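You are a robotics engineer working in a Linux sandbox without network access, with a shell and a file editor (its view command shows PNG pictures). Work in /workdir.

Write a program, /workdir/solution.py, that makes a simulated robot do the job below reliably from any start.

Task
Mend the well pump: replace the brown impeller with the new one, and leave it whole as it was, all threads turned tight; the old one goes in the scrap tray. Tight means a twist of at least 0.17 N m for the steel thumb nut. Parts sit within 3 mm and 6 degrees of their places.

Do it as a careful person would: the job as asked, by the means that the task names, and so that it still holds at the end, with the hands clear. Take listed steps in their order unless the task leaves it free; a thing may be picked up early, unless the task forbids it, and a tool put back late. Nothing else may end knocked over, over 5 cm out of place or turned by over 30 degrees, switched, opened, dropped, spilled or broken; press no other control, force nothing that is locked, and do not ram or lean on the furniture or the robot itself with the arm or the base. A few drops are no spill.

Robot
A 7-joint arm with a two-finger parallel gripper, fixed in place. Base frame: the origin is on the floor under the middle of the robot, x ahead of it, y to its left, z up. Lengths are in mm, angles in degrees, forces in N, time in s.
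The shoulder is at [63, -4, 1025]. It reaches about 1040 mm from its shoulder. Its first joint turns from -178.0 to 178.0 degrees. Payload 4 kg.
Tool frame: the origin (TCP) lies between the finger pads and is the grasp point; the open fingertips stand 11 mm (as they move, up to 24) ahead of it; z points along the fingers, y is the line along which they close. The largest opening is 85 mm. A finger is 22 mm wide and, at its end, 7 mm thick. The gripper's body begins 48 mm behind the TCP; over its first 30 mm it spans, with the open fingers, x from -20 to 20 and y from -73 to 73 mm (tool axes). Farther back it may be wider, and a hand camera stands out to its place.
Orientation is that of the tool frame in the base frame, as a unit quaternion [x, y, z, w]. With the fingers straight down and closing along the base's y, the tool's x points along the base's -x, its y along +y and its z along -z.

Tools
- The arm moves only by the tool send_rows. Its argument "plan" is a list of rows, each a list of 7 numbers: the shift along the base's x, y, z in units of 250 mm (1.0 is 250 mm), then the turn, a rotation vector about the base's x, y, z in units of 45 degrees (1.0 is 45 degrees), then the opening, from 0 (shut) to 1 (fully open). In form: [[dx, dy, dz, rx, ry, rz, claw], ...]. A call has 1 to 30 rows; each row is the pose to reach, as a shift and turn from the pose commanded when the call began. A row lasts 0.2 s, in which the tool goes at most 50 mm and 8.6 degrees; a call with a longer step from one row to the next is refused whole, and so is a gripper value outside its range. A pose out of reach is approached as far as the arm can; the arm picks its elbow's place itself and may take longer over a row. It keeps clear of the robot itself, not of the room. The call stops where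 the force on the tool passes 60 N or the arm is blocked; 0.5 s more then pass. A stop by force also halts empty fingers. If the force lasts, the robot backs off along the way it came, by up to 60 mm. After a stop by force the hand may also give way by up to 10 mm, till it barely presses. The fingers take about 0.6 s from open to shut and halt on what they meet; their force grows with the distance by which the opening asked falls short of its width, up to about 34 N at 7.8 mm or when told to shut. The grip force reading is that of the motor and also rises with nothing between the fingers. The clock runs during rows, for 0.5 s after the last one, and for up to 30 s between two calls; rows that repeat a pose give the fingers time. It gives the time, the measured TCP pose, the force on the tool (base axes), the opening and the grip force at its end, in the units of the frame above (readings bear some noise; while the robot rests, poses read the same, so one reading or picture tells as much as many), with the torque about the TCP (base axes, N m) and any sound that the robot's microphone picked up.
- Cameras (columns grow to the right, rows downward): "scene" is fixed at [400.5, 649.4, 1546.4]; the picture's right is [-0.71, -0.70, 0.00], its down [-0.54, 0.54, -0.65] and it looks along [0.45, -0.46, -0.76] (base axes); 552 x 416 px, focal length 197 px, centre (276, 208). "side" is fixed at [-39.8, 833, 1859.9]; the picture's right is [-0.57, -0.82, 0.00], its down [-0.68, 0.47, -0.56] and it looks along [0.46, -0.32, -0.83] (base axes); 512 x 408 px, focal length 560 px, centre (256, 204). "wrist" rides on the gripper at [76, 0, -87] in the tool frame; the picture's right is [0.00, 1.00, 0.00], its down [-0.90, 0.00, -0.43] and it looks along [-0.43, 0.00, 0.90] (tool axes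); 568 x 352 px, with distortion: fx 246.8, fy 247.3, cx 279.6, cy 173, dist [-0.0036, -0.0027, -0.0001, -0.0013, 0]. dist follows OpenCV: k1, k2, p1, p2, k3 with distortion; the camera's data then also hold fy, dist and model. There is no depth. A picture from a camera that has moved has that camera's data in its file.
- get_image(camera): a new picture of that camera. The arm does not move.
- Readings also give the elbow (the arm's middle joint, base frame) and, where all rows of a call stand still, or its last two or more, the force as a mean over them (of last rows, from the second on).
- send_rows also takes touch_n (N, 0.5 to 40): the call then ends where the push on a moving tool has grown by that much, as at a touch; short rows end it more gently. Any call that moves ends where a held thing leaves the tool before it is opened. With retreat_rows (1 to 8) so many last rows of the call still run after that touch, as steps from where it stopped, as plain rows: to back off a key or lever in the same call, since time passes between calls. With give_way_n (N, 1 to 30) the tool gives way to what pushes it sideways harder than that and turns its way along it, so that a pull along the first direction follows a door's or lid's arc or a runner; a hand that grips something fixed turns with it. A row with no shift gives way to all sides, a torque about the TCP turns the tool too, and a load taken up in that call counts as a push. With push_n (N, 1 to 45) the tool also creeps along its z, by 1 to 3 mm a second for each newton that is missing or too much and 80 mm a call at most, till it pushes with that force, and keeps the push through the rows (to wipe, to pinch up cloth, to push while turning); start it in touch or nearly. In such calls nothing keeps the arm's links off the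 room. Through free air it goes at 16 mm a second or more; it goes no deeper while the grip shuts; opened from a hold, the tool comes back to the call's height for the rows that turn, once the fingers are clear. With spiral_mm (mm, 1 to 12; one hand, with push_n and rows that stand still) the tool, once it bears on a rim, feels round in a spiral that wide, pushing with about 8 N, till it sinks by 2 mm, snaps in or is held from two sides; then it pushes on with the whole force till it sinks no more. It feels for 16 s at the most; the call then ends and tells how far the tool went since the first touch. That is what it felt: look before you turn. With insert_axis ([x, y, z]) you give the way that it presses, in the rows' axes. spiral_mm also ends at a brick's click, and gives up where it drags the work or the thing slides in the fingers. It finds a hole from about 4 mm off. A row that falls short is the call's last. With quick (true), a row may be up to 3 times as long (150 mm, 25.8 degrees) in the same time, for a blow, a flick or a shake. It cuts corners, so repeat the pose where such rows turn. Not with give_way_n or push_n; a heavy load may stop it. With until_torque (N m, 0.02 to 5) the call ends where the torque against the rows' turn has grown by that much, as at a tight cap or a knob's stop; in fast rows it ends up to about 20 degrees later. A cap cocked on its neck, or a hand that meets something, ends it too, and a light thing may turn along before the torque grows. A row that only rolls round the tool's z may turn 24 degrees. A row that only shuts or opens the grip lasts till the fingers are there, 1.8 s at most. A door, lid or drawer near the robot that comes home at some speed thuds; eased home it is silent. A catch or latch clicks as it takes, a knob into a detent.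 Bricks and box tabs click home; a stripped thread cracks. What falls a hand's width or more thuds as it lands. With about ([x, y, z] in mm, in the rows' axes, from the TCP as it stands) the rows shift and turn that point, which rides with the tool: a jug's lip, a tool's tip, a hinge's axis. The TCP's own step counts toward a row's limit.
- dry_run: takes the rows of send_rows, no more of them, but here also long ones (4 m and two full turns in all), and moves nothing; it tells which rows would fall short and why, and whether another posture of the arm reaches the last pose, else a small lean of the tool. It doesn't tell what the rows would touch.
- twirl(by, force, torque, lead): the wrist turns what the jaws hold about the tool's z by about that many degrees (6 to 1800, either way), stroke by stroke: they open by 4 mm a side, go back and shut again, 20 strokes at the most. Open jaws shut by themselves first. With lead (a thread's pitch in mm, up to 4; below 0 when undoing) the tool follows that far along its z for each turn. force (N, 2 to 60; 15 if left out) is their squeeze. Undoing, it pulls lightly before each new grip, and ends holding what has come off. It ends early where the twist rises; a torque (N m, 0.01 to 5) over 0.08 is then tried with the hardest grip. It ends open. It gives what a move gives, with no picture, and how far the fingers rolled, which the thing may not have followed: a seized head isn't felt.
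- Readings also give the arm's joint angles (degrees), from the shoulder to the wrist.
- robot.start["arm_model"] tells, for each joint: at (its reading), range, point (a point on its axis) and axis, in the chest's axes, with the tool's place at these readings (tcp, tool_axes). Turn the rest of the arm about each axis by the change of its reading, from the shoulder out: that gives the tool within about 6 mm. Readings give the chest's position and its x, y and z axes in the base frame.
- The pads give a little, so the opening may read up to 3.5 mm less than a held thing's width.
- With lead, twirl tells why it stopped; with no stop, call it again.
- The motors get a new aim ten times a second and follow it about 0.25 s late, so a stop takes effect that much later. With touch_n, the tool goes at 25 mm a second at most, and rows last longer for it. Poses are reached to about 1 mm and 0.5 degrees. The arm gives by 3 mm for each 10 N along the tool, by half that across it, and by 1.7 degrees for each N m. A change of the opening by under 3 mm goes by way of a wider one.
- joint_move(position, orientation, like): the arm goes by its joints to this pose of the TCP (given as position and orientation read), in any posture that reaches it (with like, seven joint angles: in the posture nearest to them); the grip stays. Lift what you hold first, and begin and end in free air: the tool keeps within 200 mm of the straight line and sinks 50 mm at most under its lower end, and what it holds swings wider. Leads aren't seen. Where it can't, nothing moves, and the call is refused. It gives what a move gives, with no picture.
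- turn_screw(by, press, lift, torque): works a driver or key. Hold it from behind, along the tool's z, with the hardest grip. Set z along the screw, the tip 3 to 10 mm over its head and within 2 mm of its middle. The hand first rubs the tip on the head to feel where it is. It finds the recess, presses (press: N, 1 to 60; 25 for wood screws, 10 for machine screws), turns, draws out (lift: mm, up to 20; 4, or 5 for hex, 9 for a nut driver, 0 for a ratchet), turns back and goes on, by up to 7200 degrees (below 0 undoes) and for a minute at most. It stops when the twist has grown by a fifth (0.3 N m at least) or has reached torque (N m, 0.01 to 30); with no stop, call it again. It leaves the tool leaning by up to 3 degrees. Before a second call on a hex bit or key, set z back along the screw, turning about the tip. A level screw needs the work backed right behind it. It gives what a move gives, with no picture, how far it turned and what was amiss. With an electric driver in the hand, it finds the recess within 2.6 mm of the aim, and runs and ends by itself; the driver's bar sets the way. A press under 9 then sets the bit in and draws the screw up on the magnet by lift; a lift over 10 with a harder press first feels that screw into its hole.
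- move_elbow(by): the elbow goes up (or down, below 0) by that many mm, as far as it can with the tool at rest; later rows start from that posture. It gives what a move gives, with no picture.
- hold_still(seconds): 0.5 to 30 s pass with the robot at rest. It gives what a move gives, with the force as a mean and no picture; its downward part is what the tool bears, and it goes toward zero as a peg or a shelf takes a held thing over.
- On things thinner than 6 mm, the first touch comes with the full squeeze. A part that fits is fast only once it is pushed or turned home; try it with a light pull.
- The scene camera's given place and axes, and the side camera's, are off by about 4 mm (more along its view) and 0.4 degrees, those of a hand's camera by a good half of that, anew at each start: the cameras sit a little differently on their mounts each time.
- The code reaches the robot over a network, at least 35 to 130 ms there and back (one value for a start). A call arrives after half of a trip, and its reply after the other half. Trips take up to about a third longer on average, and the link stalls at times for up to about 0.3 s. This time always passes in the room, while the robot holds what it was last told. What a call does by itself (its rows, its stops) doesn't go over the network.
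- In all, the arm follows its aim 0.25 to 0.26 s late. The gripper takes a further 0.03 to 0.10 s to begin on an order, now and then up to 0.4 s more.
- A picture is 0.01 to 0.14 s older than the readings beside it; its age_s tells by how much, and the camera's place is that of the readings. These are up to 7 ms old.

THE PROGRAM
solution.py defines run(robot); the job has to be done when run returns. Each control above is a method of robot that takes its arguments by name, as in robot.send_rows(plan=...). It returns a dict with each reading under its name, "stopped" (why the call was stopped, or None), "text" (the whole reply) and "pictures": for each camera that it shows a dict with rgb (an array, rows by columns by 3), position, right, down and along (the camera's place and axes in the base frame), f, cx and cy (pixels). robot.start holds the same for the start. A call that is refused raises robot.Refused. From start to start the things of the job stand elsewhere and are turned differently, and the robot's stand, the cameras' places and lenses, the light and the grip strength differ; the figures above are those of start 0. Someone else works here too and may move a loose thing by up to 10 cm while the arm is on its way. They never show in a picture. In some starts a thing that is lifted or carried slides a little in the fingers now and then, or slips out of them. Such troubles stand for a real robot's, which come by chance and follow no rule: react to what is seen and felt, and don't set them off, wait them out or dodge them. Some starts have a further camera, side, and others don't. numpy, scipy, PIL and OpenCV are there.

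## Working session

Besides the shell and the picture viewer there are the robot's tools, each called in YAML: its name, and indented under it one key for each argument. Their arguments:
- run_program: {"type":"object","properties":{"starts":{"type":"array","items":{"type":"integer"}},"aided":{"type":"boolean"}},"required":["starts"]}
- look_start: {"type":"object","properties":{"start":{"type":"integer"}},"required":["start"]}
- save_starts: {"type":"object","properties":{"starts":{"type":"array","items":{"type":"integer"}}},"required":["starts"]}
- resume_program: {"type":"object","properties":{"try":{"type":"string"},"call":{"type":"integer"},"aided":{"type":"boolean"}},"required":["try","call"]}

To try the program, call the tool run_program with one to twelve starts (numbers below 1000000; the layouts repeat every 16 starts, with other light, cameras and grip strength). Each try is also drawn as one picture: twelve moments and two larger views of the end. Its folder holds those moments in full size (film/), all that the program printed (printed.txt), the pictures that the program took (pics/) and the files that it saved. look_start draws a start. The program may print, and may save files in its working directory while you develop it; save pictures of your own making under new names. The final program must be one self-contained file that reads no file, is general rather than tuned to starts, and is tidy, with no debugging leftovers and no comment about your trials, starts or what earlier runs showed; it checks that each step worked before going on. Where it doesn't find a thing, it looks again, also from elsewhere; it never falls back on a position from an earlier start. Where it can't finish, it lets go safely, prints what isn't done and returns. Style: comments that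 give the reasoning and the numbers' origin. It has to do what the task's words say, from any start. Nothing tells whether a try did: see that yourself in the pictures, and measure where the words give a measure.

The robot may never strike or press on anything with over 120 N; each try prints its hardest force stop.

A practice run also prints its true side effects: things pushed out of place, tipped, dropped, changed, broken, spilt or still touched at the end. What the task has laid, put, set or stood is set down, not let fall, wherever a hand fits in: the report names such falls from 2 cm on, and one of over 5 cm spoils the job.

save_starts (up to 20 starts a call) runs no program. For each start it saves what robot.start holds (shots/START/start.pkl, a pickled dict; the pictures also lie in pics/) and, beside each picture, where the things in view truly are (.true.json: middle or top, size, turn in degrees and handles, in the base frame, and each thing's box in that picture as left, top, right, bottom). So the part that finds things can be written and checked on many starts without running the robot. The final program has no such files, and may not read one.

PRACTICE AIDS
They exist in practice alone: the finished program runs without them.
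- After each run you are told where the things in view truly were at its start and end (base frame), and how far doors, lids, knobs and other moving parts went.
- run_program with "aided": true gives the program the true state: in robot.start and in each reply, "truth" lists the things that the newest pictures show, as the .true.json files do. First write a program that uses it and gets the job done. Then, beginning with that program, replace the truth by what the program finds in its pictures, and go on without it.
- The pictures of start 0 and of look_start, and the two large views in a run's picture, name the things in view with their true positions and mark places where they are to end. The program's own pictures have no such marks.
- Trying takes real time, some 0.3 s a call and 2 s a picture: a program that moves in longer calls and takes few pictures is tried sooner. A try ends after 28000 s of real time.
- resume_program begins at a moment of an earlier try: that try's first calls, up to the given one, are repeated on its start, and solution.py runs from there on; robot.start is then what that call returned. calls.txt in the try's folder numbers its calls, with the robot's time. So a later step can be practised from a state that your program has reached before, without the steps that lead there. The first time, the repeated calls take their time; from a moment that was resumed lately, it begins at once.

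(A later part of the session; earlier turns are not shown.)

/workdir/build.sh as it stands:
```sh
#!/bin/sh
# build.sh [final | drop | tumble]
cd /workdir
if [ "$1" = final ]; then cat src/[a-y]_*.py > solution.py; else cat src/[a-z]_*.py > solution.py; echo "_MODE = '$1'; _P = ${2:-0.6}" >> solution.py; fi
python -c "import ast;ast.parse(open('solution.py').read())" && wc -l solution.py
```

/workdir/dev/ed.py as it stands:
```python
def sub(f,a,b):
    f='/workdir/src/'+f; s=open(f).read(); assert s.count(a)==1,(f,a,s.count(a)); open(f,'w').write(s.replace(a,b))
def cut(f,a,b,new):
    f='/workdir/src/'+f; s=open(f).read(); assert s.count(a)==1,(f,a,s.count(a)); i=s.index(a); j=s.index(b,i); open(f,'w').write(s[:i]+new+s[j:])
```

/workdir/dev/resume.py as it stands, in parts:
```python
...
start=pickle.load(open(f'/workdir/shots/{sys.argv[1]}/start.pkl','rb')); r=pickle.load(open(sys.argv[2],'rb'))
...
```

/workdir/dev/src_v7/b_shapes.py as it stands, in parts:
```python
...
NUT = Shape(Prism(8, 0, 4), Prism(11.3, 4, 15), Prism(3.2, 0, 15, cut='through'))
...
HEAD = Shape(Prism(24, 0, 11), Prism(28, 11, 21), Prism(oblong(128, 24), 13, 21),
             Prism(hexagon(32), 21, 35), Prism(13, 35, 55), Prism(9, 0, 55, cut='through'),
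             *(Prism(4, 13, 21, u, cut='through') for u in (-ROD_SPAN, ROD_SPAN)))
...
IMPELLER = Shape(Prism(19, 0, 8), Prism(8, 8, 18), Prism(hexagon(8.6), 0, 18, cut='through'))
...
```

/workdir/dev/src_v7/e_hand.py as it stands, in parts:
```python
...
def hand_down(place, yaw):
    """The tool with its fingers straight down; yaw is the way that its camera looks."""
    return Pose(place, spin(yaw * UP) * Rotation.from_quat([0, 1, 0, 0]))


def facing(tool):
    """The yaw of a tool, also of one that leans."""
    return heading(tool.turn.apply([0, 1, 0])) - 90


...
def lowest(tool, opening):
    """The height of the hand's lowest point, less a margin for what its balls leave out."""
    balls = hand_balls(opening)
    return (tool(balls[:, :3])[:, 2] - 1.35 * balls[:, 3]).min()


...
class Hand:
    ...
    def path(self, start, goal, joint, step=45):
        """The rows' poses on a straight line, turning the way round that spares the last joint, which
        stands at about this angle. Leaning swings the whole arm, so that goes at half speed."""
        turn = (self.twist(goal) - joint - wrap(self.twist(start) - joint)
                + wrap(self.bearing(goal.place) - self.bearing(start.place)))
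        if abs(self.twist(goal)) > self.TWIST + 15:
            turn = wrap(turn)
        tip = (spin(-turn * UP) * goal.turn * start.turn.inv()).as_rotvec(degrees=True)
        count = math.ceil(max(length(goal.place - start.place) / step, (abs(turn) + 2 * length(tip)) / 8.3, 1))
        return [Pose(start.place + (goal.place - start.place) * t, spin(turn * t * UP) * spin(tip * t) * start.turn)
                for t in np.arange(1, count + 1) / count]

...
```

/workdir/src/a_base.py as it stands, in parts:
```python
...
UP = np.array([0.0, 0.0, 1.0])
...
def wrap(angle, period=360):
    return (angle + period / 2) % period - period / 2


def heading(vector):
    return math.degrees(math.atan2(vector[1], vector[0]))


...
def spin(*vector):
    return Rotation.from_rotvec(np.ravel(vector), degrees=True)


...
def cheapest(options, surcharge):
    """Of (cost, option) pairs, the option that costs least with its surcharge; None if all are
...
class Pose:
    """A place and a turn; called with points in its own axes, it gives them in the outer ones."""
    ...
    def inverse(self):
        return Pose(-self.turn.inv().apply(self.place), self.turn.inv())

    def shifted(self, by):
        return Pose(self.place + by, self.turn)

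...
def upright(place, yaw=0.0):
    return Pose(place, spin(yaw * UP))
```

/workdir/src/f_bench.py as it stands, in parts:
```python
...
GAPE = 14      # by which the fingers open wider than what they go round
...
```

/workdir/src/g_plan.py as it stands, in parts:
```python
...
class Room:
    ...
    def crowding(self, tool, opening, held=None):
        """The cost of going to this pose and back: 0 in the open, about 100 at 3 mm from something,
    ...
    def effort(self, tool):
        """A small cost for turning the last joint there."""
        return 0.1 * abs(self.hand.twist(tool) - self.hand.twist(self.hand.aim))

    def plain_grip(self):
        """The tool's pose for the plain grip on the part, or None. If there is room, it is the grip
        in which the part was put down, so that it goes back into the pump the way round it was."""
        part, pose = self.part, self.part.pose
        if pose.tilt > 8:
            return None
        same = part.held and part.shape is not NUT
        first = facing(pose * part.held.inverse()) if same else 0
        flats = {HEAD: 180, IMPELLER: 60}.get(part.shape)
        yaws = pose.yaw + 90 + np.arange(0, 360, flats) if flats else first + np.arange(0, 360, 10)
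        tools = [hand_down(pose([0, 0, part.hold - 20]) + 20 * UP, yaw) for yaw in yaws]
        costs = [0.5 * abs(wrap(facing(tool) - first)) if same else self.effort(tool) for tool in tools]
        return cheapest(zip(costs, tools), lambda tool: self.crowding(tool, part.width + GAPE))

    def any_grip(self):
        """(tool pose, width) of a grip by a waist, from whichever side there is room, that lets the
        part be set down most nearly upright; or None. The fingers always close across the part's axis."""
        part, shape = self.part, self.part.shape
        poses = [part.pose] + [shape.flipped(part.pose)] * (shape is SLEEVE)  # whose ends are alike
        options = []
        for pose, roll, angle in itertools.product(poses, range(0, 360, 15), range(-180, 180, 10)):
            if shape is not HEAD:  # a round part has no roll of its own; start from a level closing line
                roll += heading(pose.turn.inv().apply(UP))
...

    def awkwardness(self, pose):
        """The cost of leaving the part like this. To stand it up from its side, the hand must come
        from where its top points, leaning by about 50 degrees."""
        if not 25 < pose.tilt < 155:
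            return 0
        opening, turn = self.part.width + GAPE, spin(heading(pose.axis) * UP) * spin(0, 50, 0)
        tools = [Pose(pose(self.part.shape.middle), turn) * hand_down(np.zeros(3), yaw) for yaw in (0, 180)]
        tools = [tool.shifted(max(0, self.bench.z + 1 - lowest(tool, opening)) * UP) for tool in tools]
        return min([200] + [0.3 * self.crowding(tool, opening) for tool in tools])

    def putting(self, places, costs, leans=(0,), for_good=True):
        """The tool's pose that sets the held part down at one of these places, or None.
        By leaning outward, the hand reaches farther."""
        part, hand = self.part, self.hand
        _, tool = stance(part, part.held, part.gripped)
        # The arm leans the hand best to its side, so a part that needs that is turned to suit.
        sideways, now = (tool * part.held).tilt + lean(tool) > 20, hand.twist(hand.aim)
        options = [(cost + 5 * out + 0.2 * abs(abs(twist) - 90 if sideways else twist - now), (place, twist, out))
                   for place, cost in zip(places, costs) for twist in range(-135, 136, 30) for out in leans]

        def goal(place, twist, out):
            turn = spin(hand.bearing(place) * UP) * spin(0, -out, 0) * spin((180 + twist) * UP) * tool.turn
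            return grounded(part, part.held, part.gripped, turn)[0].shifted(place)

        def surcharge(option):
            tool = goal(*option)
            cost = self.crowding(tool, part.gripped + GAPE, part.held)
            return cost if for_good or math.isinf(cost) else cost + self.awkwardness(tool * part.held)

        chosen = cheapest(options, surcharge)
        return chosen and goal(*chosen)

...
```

```bash
cd /workdir && cat src/f_bench.py
```

```text
# ---------------------------------------------------------------- the table and what is on it

SURE = 0.5     # the match of a part that is in plain view; other things give under 0.45
LIKELY = 0.35  # will do where the part is expected
FAINT = 0.22   # more than bare table gives, and so worth a try where nothing better is found
GAPE = 14      # by which the fingers open wider than what they go round
HOVER = 45     # back from a grip: the part shows whole between the open fingers
ROOM = 400     # half the table's width; farther from the pump there may be walls
SWING = 38     # the same as an angle at the shoulder, which is about 500 mm from the table's near half


class Part:
    """A loose thing, and what is known of it. seat is its pose in the pump."""

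    # The TCP's height over the underside in the plain grip from above, in which the tips end 2 to
    # 4 mm over whatever is under them. Then the waists (height, width) by which it can be held;
    # the plain grip is on the first.
    GRIPS = {NUT: (28, [(9.5, 23.5)]), HEAD: (46.5, [(28, 32), (45, 26), (16, 56)]), SLEEVE: (81, [(58, 54)]),
             DIFFUSER: (26, [(9, 46)]), IMPELLER: (33.5, [(14, 16), (4, 38)]), TRAY: (0, [(0, 0)])}
    # The ways (tilt, roll about its own axis) in which it lies still on a plane, by its convex hull.
    RESTS = {NUT: [(0, 0), (42, 0), (90, 0), (180, 0)], SLEEVE: [(0, 0), (90, 0)],
             DIFFUSER: [(0, 0), (90, 0), (180, 0)], IMPELLER: [(0, 0), (90, 0), (138, 0), (180, 0)],
             HEAD: [(0, 0), (70, 90), (90, 90), (114, 90), (147, 0), (180, 0)]}

    def __init__(self, name, shape, seat=None, colour=None):
        self.name, self.shape, self.colour = name, shape, colour
        self.hold, self.waists = self.GRIPS[shape]
        self.width = self.waists[0][1]
        self.seat = self.pose = seat  # pose is None while it is carried or lost
        self.held = None              # its pose in the tool's axes
        self.gripped = self.width     # the opening that was read on it
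        self.yaw = None               # the tool's yaw when it was taken from the pump
        self.laid_out = seat is None  # whether it stands where a person put it
        self.misses = []              # the places where it was thought to be, but was not to be had


class Bench:
    """A map of the table round the pump: where it is bare, and what stands on it."""

    def __init__(self, pump, hand):
        self.pump, self.hand, self.z = pump, hand, pump.place[2]
        self.grid = Grid(pump.place, 480, 4)
        self.top = np.zeros(self.grid.x.shape, bool)  # the cells that are known to be table
        self.lumps = np.zeros(self.grid.x.shape, bool)  # those where something unknown lies
        self.tray = Part('scrap tray', TRAY)
        self.things = [self.tray]

    def solids(self, skip=None):
        """(shape, pose) of all that is known."""
        poses = [self.hand.pose * thing.held if thing is self.hand.load else thing.pose for thing in self.things]
        return [(BASE, self.pump)] + [(thing.shape, pose) for thing, pose in zip(self.things, poses)
                                      if pose and thing is not skip]

    def skins(self, skip=None):
        return np.vstack([pose(shape.cloud) for shape, pose in self.solids(skip)])

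    def stands(self, skip=None):
        """How high the known things stand over each cell."""
        heights, points = np.zeros(self.top.shape), self.skins(skip)
        np.maximum.at(heights, self.grid.cells(points), points[:, 2] - self.z)
        return heights

    def table(self):
        """The cells of the table, with the gaps that things and their shadows leave filled in."""
        grid = self.grid
        return grid.away(grid.away(self.top | (self.stands(self.hand.load) > 0)) > 36) > 37

    def past(self, mask):
        """How far each cell lies past the first one of the mask on the line from the robot to it."""
        grid, shoulder = self.grid, self.hand.shoulder
        sector = np.degrees(np.arctan2(grid.y - shoulder[1], grid.x - shoulder[0])).astype(int) % 360
        radius, first = grid.off(shoulder), np.full(360, 1e4)
        np.minimum.at(first, sector[mask], radius[mask])
        return radius - first[sector]

    def air(self):
        """The cells between the robot and the table."""
        table = self.table()
        past = self.past(table)
        return ~table & (past < 20) & (past > -1e3)

    def unknown(self):
        """How high something may stand over each cell that is neither table nor air. Next to the
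        pump that is the leaflet, which leans away from the robot and rises by under 2 mm in each one."""
        air = self.air()
        unknown = ndimage.binary_opening(~self.table() & ~air, iterations=3)
        return np.where((self.grid.off(self.pump.place) > ROOM) & ~air, 1e3, unknown * (2 * self.past(unknown) + 5))

    def drawn_in(self, place):
        """The nearest place at which the hand has room to turn round. Its camera stands out by 110 mm,
        and the elbow swings by 12 degrees as it turns."""
        out = (place - self.pump.place) * [1, 1, 0]
        place = place - out * max(0, 1 - (ROOM - 115) / (length(out) + 1e-9))
        aside = wrap(self.hand.bearing(place) - self.hand.bearing(self.pump.place))
        return Pose(place).turned(spin((np.clip(aside, 12 - SWING, SWING - 12) - aside) * UP), self.hand.shoulder).place

    def overswing(self, tool):
        """By how many degrees the elbow, on the way to this pose, leaves the room that is known to be
        free: close to the shoulder, toward the pump, and toward the things put out for the robot."""
        hand = self.hand
        elbows = hand.elbows(tool, max(tool.place[2], self.z + 180))
        if elbows is None:
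            return math.inf
        ahead = upright(hand.shoulder, hand.bearing(self.pump.place)).inverse()
        laid_out = [heading(ahead(thing.pose.place)) for thing in self.things if thing.pose and thing.laid_out]
        left, right = (max([SWING] + [side * angle + 12 for angle in laid_out]) for side in (1, -1))
        return max([0] + [max(heading(elbow) - left, -right - heading(elbow))
                          for elbow in ahead(elbows[len(elbows) // 3:]) if abs(elbow[1]) > 150])

    def floors(self):
        """The level grounds over the table: (their cells, how far outside; height; colour)."""
        floors = [(self.grid.outside(self.pump, *PLATE[:2]), PLATE[2], 'blue')]
        if self.tray.pose:
            floors.append((self.grid.outside(self.tray.pose, *TRAY_SIZE) + 3, TRAY_FLOOR, 'red'))
        return floors

    def grounds(self, place):
        """The places under this one on which a thing may lie; two of them near a floor's edge."""
        gaps = [(outside[self.grid.cells(place)], height) for outside, height, _ in self.floors()]
        heights = [height for gap, height in gaps if gap < 15] + [0] * all(gap > -15 for gap, _ in gaps)
        return [np.array([*place[:2], self.z + height]) for height in heights]

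    # ------------------------------------------------------------ keeping the map up

    def in_sight(self, view):
        """The cells that the unknown can't hide from this view."""
        sight = np.linspace(self.grid.at(self.z), view.camera.place, 12)[1:-1]
        return (self.unknown()[self.grid.cells(sight)] < sight[..., 2] - self.z).all(0)

    def chart(self, view):
        """Enter the bare table that the view shows, and the lumps: on the table whatever has sharp
        edges, which shadows have not, and on the plate or in the tray whatever has another colour."""
        grid = self.grid
        view.cover(self.skins())
        gap = grid.outside(self.pump, *PLATE[:2])
        seeds = (grid.away(~self.top) > 20) & self.in_sight(view) if self.top.any() else (gap > 15) & (gap < 70)
        bare = view.bare(grid.at(self.z)[seeds])
        self.top |= ndimage.binary_opening(pick(bare, view.pixels(grid.at(self.z))) > 0.5, iterations=2)
        sharp = cv2.dilate(ramp(np.sqrt(view.slopes[..., 0] + view.slopes[..., 2]), 0.03, 0.06), np.ones((9, 9)))
        points = grid.at(self.z + 8)
        strange = pick(sharp * (1 - bare), view.pixels(points))
        seen = view.shows(points) & (pick(cv2.dilate(view.nearness, np.ones((9, 9))), view.pixels(points)) == 0)
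        for outside, height, colour in self.floors():
            points, inside = grid.at(self.z + height), outside < -3
            strange[inside] = 1 - pick(view.tints[colour], view.pixels(points))[inside]
            seen[inside] = (view.shows(points) & (grid.away(self.stands() > height + 4) > 4))[inside]
        seen = ndimage.binary_erosion(seen & self.in_sight(view))
        seen &= (grid.away(~self.table()) > 10) & (grid.off(self.pump.place) < ROOM - 15)
        self.lumps[seen] = (ndimage.uniform_filter(strange * seen, 3) > 0.8)[seen]

    def lump_places(self, near):
        """The middles of the lumps, the nearest first. Even a nut covers ten cells."""
        labels, count = ndimage.label(ndimage.binary_dilation(self.lumps, iterations=2))
        lumps = [self.grid.at(self.z)[self.lumps & (labels == k + 1)] for k in range(count)]
        places = [cells.mean(0) for cells in lumps if len(cells) > 4]
        return sorted(places, key=lambda place: length((place - near)[:2]))

    def lump_at(self, place, otherwise=None):
        """The middle of the lump that is at this place."""
        return next((lump for lump in self.lump_places(place) if length(lump - place) < 40), otherwise)

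    def enter(self, part, pose):
        """The part is known to be there, so it is no lump any more."""
        part.pose = pose
        self.lumps[self.grid.off(pose(part.shape.middle)) < part.shape.radius + 0.6 * part.shape.height] = False

    def take_stock(self, view):
        """Bring the map up to date. If a loose thing is seen to have gone from its place and a lump
        nearby looks like it, someone has moved it."""
        self.track_tray(view)
        self.chart(view)
        for thing in self.things[1:]:
            if thing.pose and thing.pose is not thing.seat and thing.pose.tilt < 8:
                view.cover(self.skins(thing))
                if view.shows(thing.pose(thing.shape.rims)).mean() > 0.8 and self.check(thing, view)[0] < LIKELY:
                    score, pose = self.find(thing, view, thing.pose.place, 130)
                    if score > SURE:
                        self.enter(thing, pose)

    # ------------------------------------------------------------ telling things

    def redness(self, view, pose):
        """How much of a tray at this pose is red in the view; None if too little of it shows."""
        view.cover(self.skins(self.tray))
        points = pose(TRAY.cloud[::5])
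        return view.share('red', points) if view.shows(points).mean() > 0.4 else None

    def track_tray(self, view):
        """Look for the red oblong, unless it is where it was. Tells whether the view shows it."""
        grid, tray = self.grid, self.tray
        before = tray.pose and self.redness(view, tray.pose)
        if before and before > 0.85:
            return True
        red = pick(view.tints['red'], view.pixels(grid.at(self.z + TRAY.height - 8)))
        scores = {yaw: cv2.filter2D(red, -1, grid.stamp(yaw, *TRAY_SIZE) - grid.stamp(yaw, *TRAY_SIZE, rim=8))
                  for yaw in range(0, 180, 6)}
        score, yaw = best((score.max(), yaw) for yaw, score in scores.items())
        if score > 0.6:
            view.cover(self.skins(tray))
            turns = [upright(grid.place(scores[yaw].argmax(), self.z), yaw + turn + across)
                     for turn in range(-8, 9, 2) for across in (0, 90)]
            pose = fit([view], TRAY, search([view], TRAY, turns, lattice(2, 20, 20, 0), True)[1], [2, 2, 0, 0, 0, 2])
            gain = match([view], TRAY, pose) - (match([view], TRAY, tray.pose) if tray.pose else 0)
            if (self.redness(view, pose) or 0) > 0.8 and gain > 0.1:
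                tray.pose = pose
                return True
        return (before or 0) > 0.7

    def looks_like(self, part, view, pose):
        """Whether the thing at this pose has the part's colour."""
        points = pose(part.shape.cloud)
        points = points[view.shows(points)]
        if len(points) < 20:
            return False
        pixels = view.pixels(points)
        if part.colour == 'brass' and pick(view.glare, pixels).mean() > 0.3:  # it mirrors the lamp
            return True
        if any((view.share(colour, points) > 0.4) != (colour == part.colour) for colour in view.tints):
            return False
        table = self.grid.at(self.z)[self.top & (self.grid.off(pose.place) < 200)]
        table = pick(view.rgb, view.pixels(table[view.shows(table)]))
        shade = np.median(pick(view.rgb, pixels)) / np.median(table) if len(table) else 1
        # Black plastic that catches the light is nearly as pale as the table; a white face that
        # stands on edge, out of the light, is two thirds as pale.
        return {'white': shade > (0.5 if 25 < pose.tilt < 155 else 0.75), 'black': shade < 0.9}.get(part.colour, True)

    def clearness(self, part, views, pose):
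        """The match of the part's outline. A nut's is so small that any straight edge could pass for
        its side; and on its side, its faces mirror the table, so that a third of it never shows."""
        if part.shape is not NUT:
            return match(views, part.shape, pose)
        return match(views, NUT, pose, even=True) / (0.62 if 60 < pose.tilt < 120 else 1)

    def judge(self, part, views, pose):
        """(match, pose); the match is void if the colour is wrong in every view, or for a nut in any."""
        right = any(self.looks_like(part, view, pose) for view in views)
        if part.shape is NUT:
            right &= all(view.share(colour, pose(NUT.cloud)) < 0.3 for view in views for colour in view.tints)
        return right * self.clearness(part, views, pose), pose

    def likeliest(self, part, views, found):
        """Of (match, pose) pairs, the one that explains the most. A plain outline matches well where
        a richer one belongs, so each point counts by how much it matches better than chance."""
        def evidence(score, pose):
            # What stands in another thing's place is that thing; off the table it is a drawing in the leaflet.
            if not self.table()[self.grid.cells(pose(part.shape.middle))]:
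                return -math.inf
            inside = min(np.quantile(solid.distance((place.inverse() * pose)(part.shape.cloud)), 0.1)
                         for solid, place in self.solids(part))
            points = sum(view.shows(view.outline(part.shape, pose)[0]).sum() for view in views)
            return (score - 0.3) * points if inside > -1.5 or pose is part.seat else -math.inf

        weight, one = best((evidence(*one), one) for one in found if one[0] > 0.3)
        return one if weight > 0 else (0.0, None)

    def check(self, part, view, reach=4):
        """(match, pose) of the part, close to where it is thought to be. One view can't tell its height."""
        shape, yaws = part.shape, (-4, -2, 0, 2, 4) if part.shape is HEAD or 8 < part.pose.tilt < 172 else (0,)

        def near(pose):
            poses = [pose.turned(spin(yaw * UP), pose(shape.middle)) for yaw in yaws]
            _, pose = search([view], shape, poses, lattice(1, reach, reach, 0))
            pose = fit([view], shape, pose, [1.5, 1.5, 0, 0, 0, 2 * (len(yaws) > 1)])
            return self.clearness(part, [view], pose), pose

        found = near(part.pose)
        # A diffuser's rim is the same either way up. Its hole and its hollow add 0.05 to 0.3 to the right match.
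        if shape is DIFFUSER and part.pose is not part.seat:
            score, pose = near(shape.flipped(part.pose))
            found = best([found, (score - 0.02, pose)])
        return found

    def find(self, part, view, near, reach):
        """The best (match, pose) for the part standing upright, among the lumps within reach of a place."""
        view.cover(self.skins(part))
        return best(self.lying(part, [view], self.grounds(place), [(0, 0)]) for place in self.lump_places(near)
                    if length((place - near)[:2]) < reach)

    def lying(self, part, views, grounds, rests):
        """The best (match, pose) for the part in one of these rests, about one of these places."""
        shape, found = part.shape, []
        size = max(shape.radius, shape.height / 2)
        reach = 10 + max(min(shape.radius, 28), shape.height / 2)  # a lump may be just one end of it
        for (tilt, roll), ground in itertools.product(rests, grounds):
            # From one yaw to the next, the part's far end moves by 6 mm at most.
            yaws = np.arange(0, 360 if tilt % 180 else 180 if shape is HEAD else 1, min(15, math.degrees(6 / size)))
            poses = [shape.resting(spin(yaw * UP) * spin(0, tilt, 0) * spin(roll * UP), ground) for yaw in yaws]
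            _, pose = search(views, shape, poses, lattice(2.5, reach, reach, 0), True)
            if shape is HEAD and roll:  # on its round parts it rolls till either ear is down
                rolled = [pose * upright([0, 0, 0], angle) for angle in range(-12, 13, 2)]
                _, pose = search(views, shape, rolled, lattice(1.5, 3, 3, 0), True)
            if shape is NUT:  # too small for the rough search to tell which way it points
                poses = [one.shifted(pose(shape.middle) - one(shape.middle)) for one in poses]
                _, pose = search(views, shape, poses, lattice(1, 6, 6, 0))
            for pose in [pose] + [shape.flipped(pose)] * (shape is DIFFUSER and tilt == 90):
                pose = fit(views, shape, pose, [2, 2, 0, 0, 0, 5 * (len(yaws) > 1)], rough=shape is not NUT)
                found += [self.judge(part, views, pose)]
                if len(views) > 1:  # it may lie askew, against or on something
                    score, pose = self.judge(part, views, self.freed(part, views, pose))
                    found += [(score - 0.05, pose)]
        return self.likeliest(part, views, found)

    def freed(self, part, views, pose):
        """The pose after a fit in which it may shift and tip any way."""
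        spread = [3, 3, 3, 10, 10, 5 * (part.shape is HEAD)]
        return fit(views, part.shape, pose, spread, pose.turn, rough=True)

    def perched(self, part, views):
        """The best (match, pose) for the part in its seat, on the shaft or a rod, or on top of what is on them."""
        shape, found = part.shape, [self.judge(part, views, part.seat)]
        if found[0][0] > SURE and shape is not NUT:
            return found[0]
        if shape is NUT:
            ears = [self.pump([u, 0, NUT_SEAT]) for u in (-40, 40)]
            found = [self.lying(part, views, ears, Part.RESTS[NUT] + [(135, 0)])]  # or leaning on the boss
            feet = [[u, 0, NUT_SEAT] for u in (-ROD_SPAN, ROD_SPAN)] + [[0, 0, HEAD_SEAT + HEAD.height - 6]]
        else:
            feet = [[0, 0, part.seat.place[2] - self.z]]
            feet += [[u, 0, 20] for u in (-ROD_SPAN, ROD_SPAN) if shape is not HEAD]
        tips = [spin(0, 0, 0)] + [spin(tilt * level(way)) for tilt in (12, 25, 40) for way in range(0, 360, 45)]
        yaws = (0, -8, 8, -20, 20) if shape is HEAD else (0,)
        for u, _, low in feet:
            for height in np.arange(low, max(ROD_TOP + 5, low + 1), 20) + 9:
                middle = self.pump([u, 0, height]) + shape.middle
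                poses = [upright(middle - shape.middle, self.pump.yaw + yaw).turned(tip, middle)
                         for tip in tips for yaw in yaws]
                _, pose = search(views, shape, poses, lattice(2.5, 15, 15, 10), True)
                for pose in [pose] + [shape.flipped(pose)] * (shape in (NUT, DIFFUSER)):
                    found += [self.judge(part, views, self.freed(part, views, pose))]
        return self.likeliest(part, views, found)

    def in_hand(self, part, view):
        """How the part sits in the fingers: as it was gripped, or slid down between the pads, or,
        if neither matches, swung about them too."""
        tool, shape = view.tool, part.shape
        was = tool * part.held

        def fitted(poses, shifts, handicap):
            pose = fit([view], shape, search([view], shape, poses, shifts)[1],
                       [0.4, 0.3, 3, 0.5, 1, 2 * (shape is HEAD)], tool.turn)
            return match([view], shape, pose) - handicap, pose

        found = [fitted([was], np.zeros((1, 3)), 0), fitted([was], lattice(0.5, 0, 0, 15), 0.05)]
        if best(found)[0] < LIKELY + 0.05:
            pads = tool([0, 0, fingertip(view.opening) - 6])
            swung = [was.turned(spin(tool.turn.apply([0, angle, 0])), pads) for angle in range(-28, 29, 4)]
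            found.append(fitted(swung, tool.turn.apply(lattice(1, 5, 0, 15)), 0.15))
        _, pose = best(found)
        yaw = 0.0
        if shape is IMPELLER:  # turn it to where the flats of its six-sided bore show
            top = Pose((IMPELLER.height - HUB.height) * UP)
            hubs = [pose * upright(top.place, yaw) for yaw in range(-30, 30, 2)]
            yaw = (pose.inverse() * search([view], HUB, hubs, lattice(0.4, 0.8, 0.8, 0))[1]).yaw
        # One view is good to about 1 mm and 2 degrees; within that, the grip itself tells better.
        if length(pose.place - was.place) < 2 and between(pose.axis, was.axis) < 3.5:
            pose = was
        return tool.inverse() * pose * upright([0, 0, 0], yaw)
```

```bash
cd /workdir && cp -r src dev/src_v8 && python - <<'EOF'
exec(open('dev/ed.py').read())
sub('e_hand.py', """        tip = (spin(-turn * UP) * goal.turn * start.turn.inv()).as_rotvec(degrees=True)
""", """        tip = (goal.turn * spin(turn * UP) * start.turn.inv()).as_rotvec(degrees=True)
""")
sub('e_hand.py', """spin(turn * t * UP) * spin(tip * t) * start.turn)""", """spin(tip * t) * start.turn * spin(-turn * t * UP))""")
cut('g_plan.py', '    def plain_grip(self):', '    def any_grip(self):', '''    def plain_grips(self, pose, first):
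        """The tool's poses for the plain grip on the part if it stands like this: by a pair of its
        flats, or on a round part at any yaw from the first on."""
        flats = {HEAD: 180, IMPELLER: 60}.get(self.part.shape)
        yaws = pose.yaw + 90 + np.arange(0, 360, flats) if flats else first + np.arange(0, 360, 10)
        return [hand_down(pose([0, 0, self.part.hold - 20]) + 20 * UP, yaw) for yaw in yaws]

    def plain_grip(self):
        """The tool's pose for the plain grip on the part, or None. If there is room, it is the grip
        in which the part was put down, so that it goes back into the pump the way round it was."""
        part, pose = self.part, self.part.pose
        if pose.tilt > 8:
            return None
        same = part.held and part.shape is not NUT
        first = facing(pose * part.held.inverse()) if same else 0
        tools = self.plain_grips(pose, first)
        costs = [0.5 * abs(wrap(facing(tool) - first)) if same else self.effort(tool) for tool in tools]
        return cheapest(zip(costs, tools), lambda tool: self.crowding(tool, part.width + GAPE))

''')
cut('g_plan.py', '    def awkwardness(self, pose):', '    def putting(self', '''    def awkwardness(self, tool):
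        """The cost of the next grip on the part, if the tool leaves it from this pose. If it stands,
        that is the plain grip. To stand it up from its side, the hand must come from where its top
        points, leaning by about 50 degrees."""
        pose, opening = tool * self.part.held, self.part.width + GAPE
        if pose.tilt <= 25:
            grips = self.plain_grips(upright(pose.place, pose.yaw), facing(tool))
            grip = min(grips, key=lambda grip: abs(wrap(facing(grip) - facing(tool))))
            return min(400, 0.3 * self.crowding(grip, opening))
        if pose.tilt >= 155:
            return 0
        turn = spin(heading(pose.axis) * UP) * spin(0, 50, 0)
        grips = [Pose(pose(self.part.shape.middle), turn) * hand_down(np.zeros(3), yaw) for yaw in (0, 180)]
        grips = [grip.shifted(max(0, self.bench.z + 1 - lowest(grip, opening)) * UP) for grip in grips]
        return min([200] + [0.3 * self.crowding(grip, opening) for grip in grips])

''')
sub('g_plan.py', "self.awkwardness(tool * part.held)", "self.awkwardness(tool)")
EOF
cat src/a_base.py | sed -n 1,60p; cat dev/resume.py; grep -n "awkward" src/*.py
```

```text
"""Mend the well pump: strip it down to the brown impeller, scrap that, fit the new one, build it up.

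Lengths are in mm, angles in degrees, forces in N. The hand camera does all the measuring: it is
calibrated on the pump itself, and parts are then found by fitting their outlines to its pictures.
"""
import contextlib
import functools
import itertools
import math

import cv2
import numpy as np
from scipy import ndimage
from scipy.optimize import least_squares
from scipy.spatial.transform import Rotation

UP = np.array([0.0, 0.0, 1.0])


class Failed(Exception):
    """The job can't go on."""


class Lost(Exception):
    """The part that is being worked on has left the fingers, or is not where it was put."""


def wrap(angle, period=360):
    return (angle + period / 2) % period - period / 2


def heading(vector):
    return math.degrees(math.atan2(vector[1], vector[0]))


def level(angle):
    """The level unit vector with this heading."""
    return np.array([math.cos(math.radians(angle)), math.sin(math.radians(angle)), 0.0])


def spin(*vector):
    return Rotation.from_rotvec(np.ravel(vector), degrees=True)


def length(vector):
    return float(np.linalg.norm(vector))


def between(a, b):
    """The angle between two vectors."""
    return math.degrees(math.atan2(length(np.cross(a, b)), np.dot(a, b)))


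def best(found):
    """Of tuples that begin with a score, the one that scores highest."""
    return max(found, key=lambda one: one[0], default=(0.0, None))


def cheapest(options, surcharge):
    """Of (cost, option) pairs, the option that costs least with its surcharge; None if all are
# resume.py START PKL INDEX_OF_LOST_THING : a solution that takes up the state in PKL
import sys,pickle,base64,subprocess
start=pickle.load(open(f'/workdir/shots/{sys.argv[1]}/start.pkl','rb')); r=pickle.load(open(sys.argv[2],'rb'))
import numpy as np
def plain(x):
    if isinstance(x,np.ndarray): return x.tolist()
    if isinstance(x,(list,tuple)): return [plain(i) for i in x]
    if isinstance(x,dict): return {k:plain(v) for k,v in x.items()}
    return x.item() if isinstance(x,np.generic) else x
S=plain(dict(model=start['arm_model'],chest=start['chest position'],**{k:r[k] for k in ('mount','pump','top','things')}))
subprocess.run('./build.sh',cwd='/workdir')
open('/workdir/solution.py','a').write(f'''
_S={S!r}
def _resumed(self):
    unq=lambda x: None if x is None else Pose(x[0],Rotation.from_quat(x[1]))
    SH={{'nut':NUT,'head':HEAD,'sleeve':SLEEVE,'diffuser':DIFFUSER,'impeller':IMPELLER,'new impeller':IMPELLER,'scrap tray':TRAY}}
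    hand=self.hand; hand.mount=np.array(_S['mount']); hand.asked=0
    self.bench=B=Bench(unq(_S['pump']),hand); B.top=np.unpackbits(np.array(_S['top'],np.uint8))[:B.top.size].reshape(B.top.shape)>0
    T=[]
    for n,c,p,s,h,l in _S['things']:
        t=Part(n,SH[n],unq(s),c); t.pose=unq(p); t.held=unq(h); T.append(t)
        if t.pose and t.seat and length(t.pose.place-t.seat.place)<1e-6: t.pose=t.seat
    B.things=T; B.tray=T[0]; self.nuts=T[1:3]; self.head,self.sleeve=T[3:5]; self.stages=[tuple(T[k:k+2]) for k in (5,7,9)]; self.new=T[11]
    self.seek(T[{sys.argv[3]}],hand.pose.place)
    self.carry(T[{sys.argv[3]}],self.park)
Job.survey=_resumed
_run3=run
def run(robot):
    robot.start['arm_model']=_S['model']; robot.start['chest position']=_S['chest']; _run3(robot)
''')
src/g_plan.py:174:    def awkwardness(self, tool):
src/g_plan.py:207:            return cost if for_good or math.isinf(cost) else cost + self.awkwardness(tool)
```

```bash
cd /workdir && ./build.sh push
```

```text
2185 solution.py
```

run_program:
  starts: [12001,12003,12008,12012]
  aided: true

```text
start 12001: the program ran to its end; ended at 1431 s after 703 calls; force stops 0; side effects: none; picture: runs/051_start12001/film.png
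truly, at the start (base frame, mm): impeller middle [471.0, 368.0, 729.0], turned 75.0 degrees; steel sleeve middle [513.0, 498.0, 803.0], turned -45.0 degrees; brass pump head middle [513.0, 498.0, 859.0], turned -45.0 degrees; steel thumb nut middle [476.0, 535.0, 860.0], turned -45.0 degrees; steel thumb nut middle [550.0, 462.0, 860.0], turned -45.0 degrees; scrap tray top [297.0, 550.0, 724.0], turned 112.0 degrees
truly, at the end (base frame, mm): impeller middle [513.0, 498.0, 822.0], turned -105.0 degrees; steel sleeve middle [513.0, 499.0, 803.0], turned -110.0 degrees; brass pump head middle [513.0, 498.0, 859.0], turned -45.0 degrees; steel thumb nut middle [476.0, 535.0, 860.0], turned 157.0 degrees; steel thumb nut middle [550.0, 462.0, 860.0], turned 37.0 degrees; brown impeller middle [298.0, 549.0, 733.0], turned 22.0 degrees; scrap tray top [297.0, 550.0, 724.0], turned 112.0 degrees; scrap tray middle [297.0, 550.0, 734.0], turned 112.0 degrees; pump leaflet middle [598.0, 655.0, 853.0], turned -40.0 degrees
The sleeve is neither in the fingers nor in its place; looking for it.
The nuts bear a twist of 0.36 and 0.33 N m.
The pump is mended.

start 12003: the program ran to its end; ended at 1422 s after 734 calls; force stops 0; side effects: none; picture: runs/051_start12003/film.png
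truly, at the start (base frame, mm): impeller middle [464.0, 454.0, 729.0], turned -151.0 degrees; steel sleeve middle [371.0, 428.0, 803.0], turned -45.0 degrees; brass pump head middle [371.0, 428.0, 859.0], turned -45.0 degrees; steel thumb nut middle [335.0, 464.0, 860.0], turned -45.0 degrees; steel thumb nut middle [408.0, 391.0, 860.0], turned -45.0 degrees; scrap tray top [227.0, 559.0, 724.0], turned 55.0 degrees
truly, at the end (base frame, mm): impeller middle [372.0, 428.0, 822.0], turned 15.0 degrees; steel sleeve middle [371.0, 428.0, 803.0], turned -40.0 degrees; brass pump head middle [372.0, 429.0, 859.0], turned -45.0 degrees; steel thumb nut middle [335.0, 464.0, 860.0], turned -166.0 degrees; steel thumb nut middle [408.0, 391.0, 860.0], turned 126.0 degrees; brown impeller middle [226.0, 558.0, 733.0], turned -31.0 degrees; scrap tray top [227.0, 559.0, 724.0], turned 55.0 degrees; scrap tray middle [227.0, 559.0, 734.0], turned 55.0 degrees; pump leaflet middle [462.0, 718.0, 853.0], turned -56.0 degrees
The nuts bear a twist of 0.35 and 0.39 N m.
The pump is mended.

start 12008: the program ran to its end; ended at 1297 s after 690 calls; force stops 0; side effects: none; picture: runs/051_start12008/film.png
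truly, at the start (base frame, mm): impeller middle [399.0, 433.0, 729.0], turned 165.0 degrees; steel sleeve middle [477.0, 463.0, 803.0], turned -45.0 degrees; brass pump head middle [477.0, 463.0, 859.0], turned -45.0 degrees; steel thumb nut middle [441.0, 500.0, 860.0], turned -45.0 degrees; steel thumb nut middle [514.0, 426.0, 860.0], turned -45.0 degrees; scrap tray top [319.0, 555.0, 724.0], turned 56.0 degrees
truly, at the end (base frame, mm): impeller middle [478.0, 463.0, 822.0], turned 75.0 degrees; steel sleeve middle [478.0, 463.0, 803.0], turned -114.0 degrees; brass pump head middle [477.0, 463.0, 859.0], turned -45.0 degrees; steel thumb nut middle [441.0, 500.0, 860.0], turned 142.0 degrees; steel thumb nut middle [514.0, 426.0, 860.0], turned -44.0 degrees; brown impeller middle [318.0, 554.0, 733.0], turned -10.0 degrees; scrap tray top [319.0, 555.0, 724.0], turned 56.0 degrees; scrap tray middle [319.0, 555.0, 734.0], turned 56.0 degrees; pump leaflet middle [714.0, 670.0, 853.0], turned -57.0 degrees
The nuts bear a twist of 0.33 and 0.37 N m.
The pump is mended.

start 12012: the program ran to its end; ended at 1286 s after 691 calls; force stops 0; side effects: none; picture: runs/051_start12012/film.png
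truly, at the start (base frame, mm): impeller middle [689.0, -9.0, 729.0], turned 98.0 degrees; steel sleeve middle [615.0, -60.0, 803.0], turned -90.0 degrees; brass pump head middle [615.0, -60.0, 859.0], turned -90.0 degrees; steel thumb nut middle [615.0, -8.0, 860.0], turned -90.0 degrees; steel thumb nut middle [615.0, -112.0, 860.0], turned -90.0 degrees; scrap tray top [529.0, 160.0, 724.0], turned -38.0 degrees
truly, at the end (base frame, mm): impeller middle [615.0, -60.0, 822.0], turned 30.0 degrees; steel sleeve middle [615.0, -60.0, 803.0], turned -23.0 degrees; brass pump head middle [615.0, -60.0, 859.0], turned -90.0 degrees; steel thumb nut middle [615.0, -8.0, 860.0], turned -170.0 degrees; steel thumb nut middle [615.0, -112.0, 860.0], turned -123.0 degrees; brown impeller middle [531.0, 161.0, 733.0], turned 4.0 degrees; scrap tray top [529.0, 160.0, 724.0], turned -38.0 degrees; scrap tray middle [529.0, 160.0, 734.0], turned -38.0 degrees
The nuts bear a twist of 0.33 and 0.36 N m.
The pump is mended.
```

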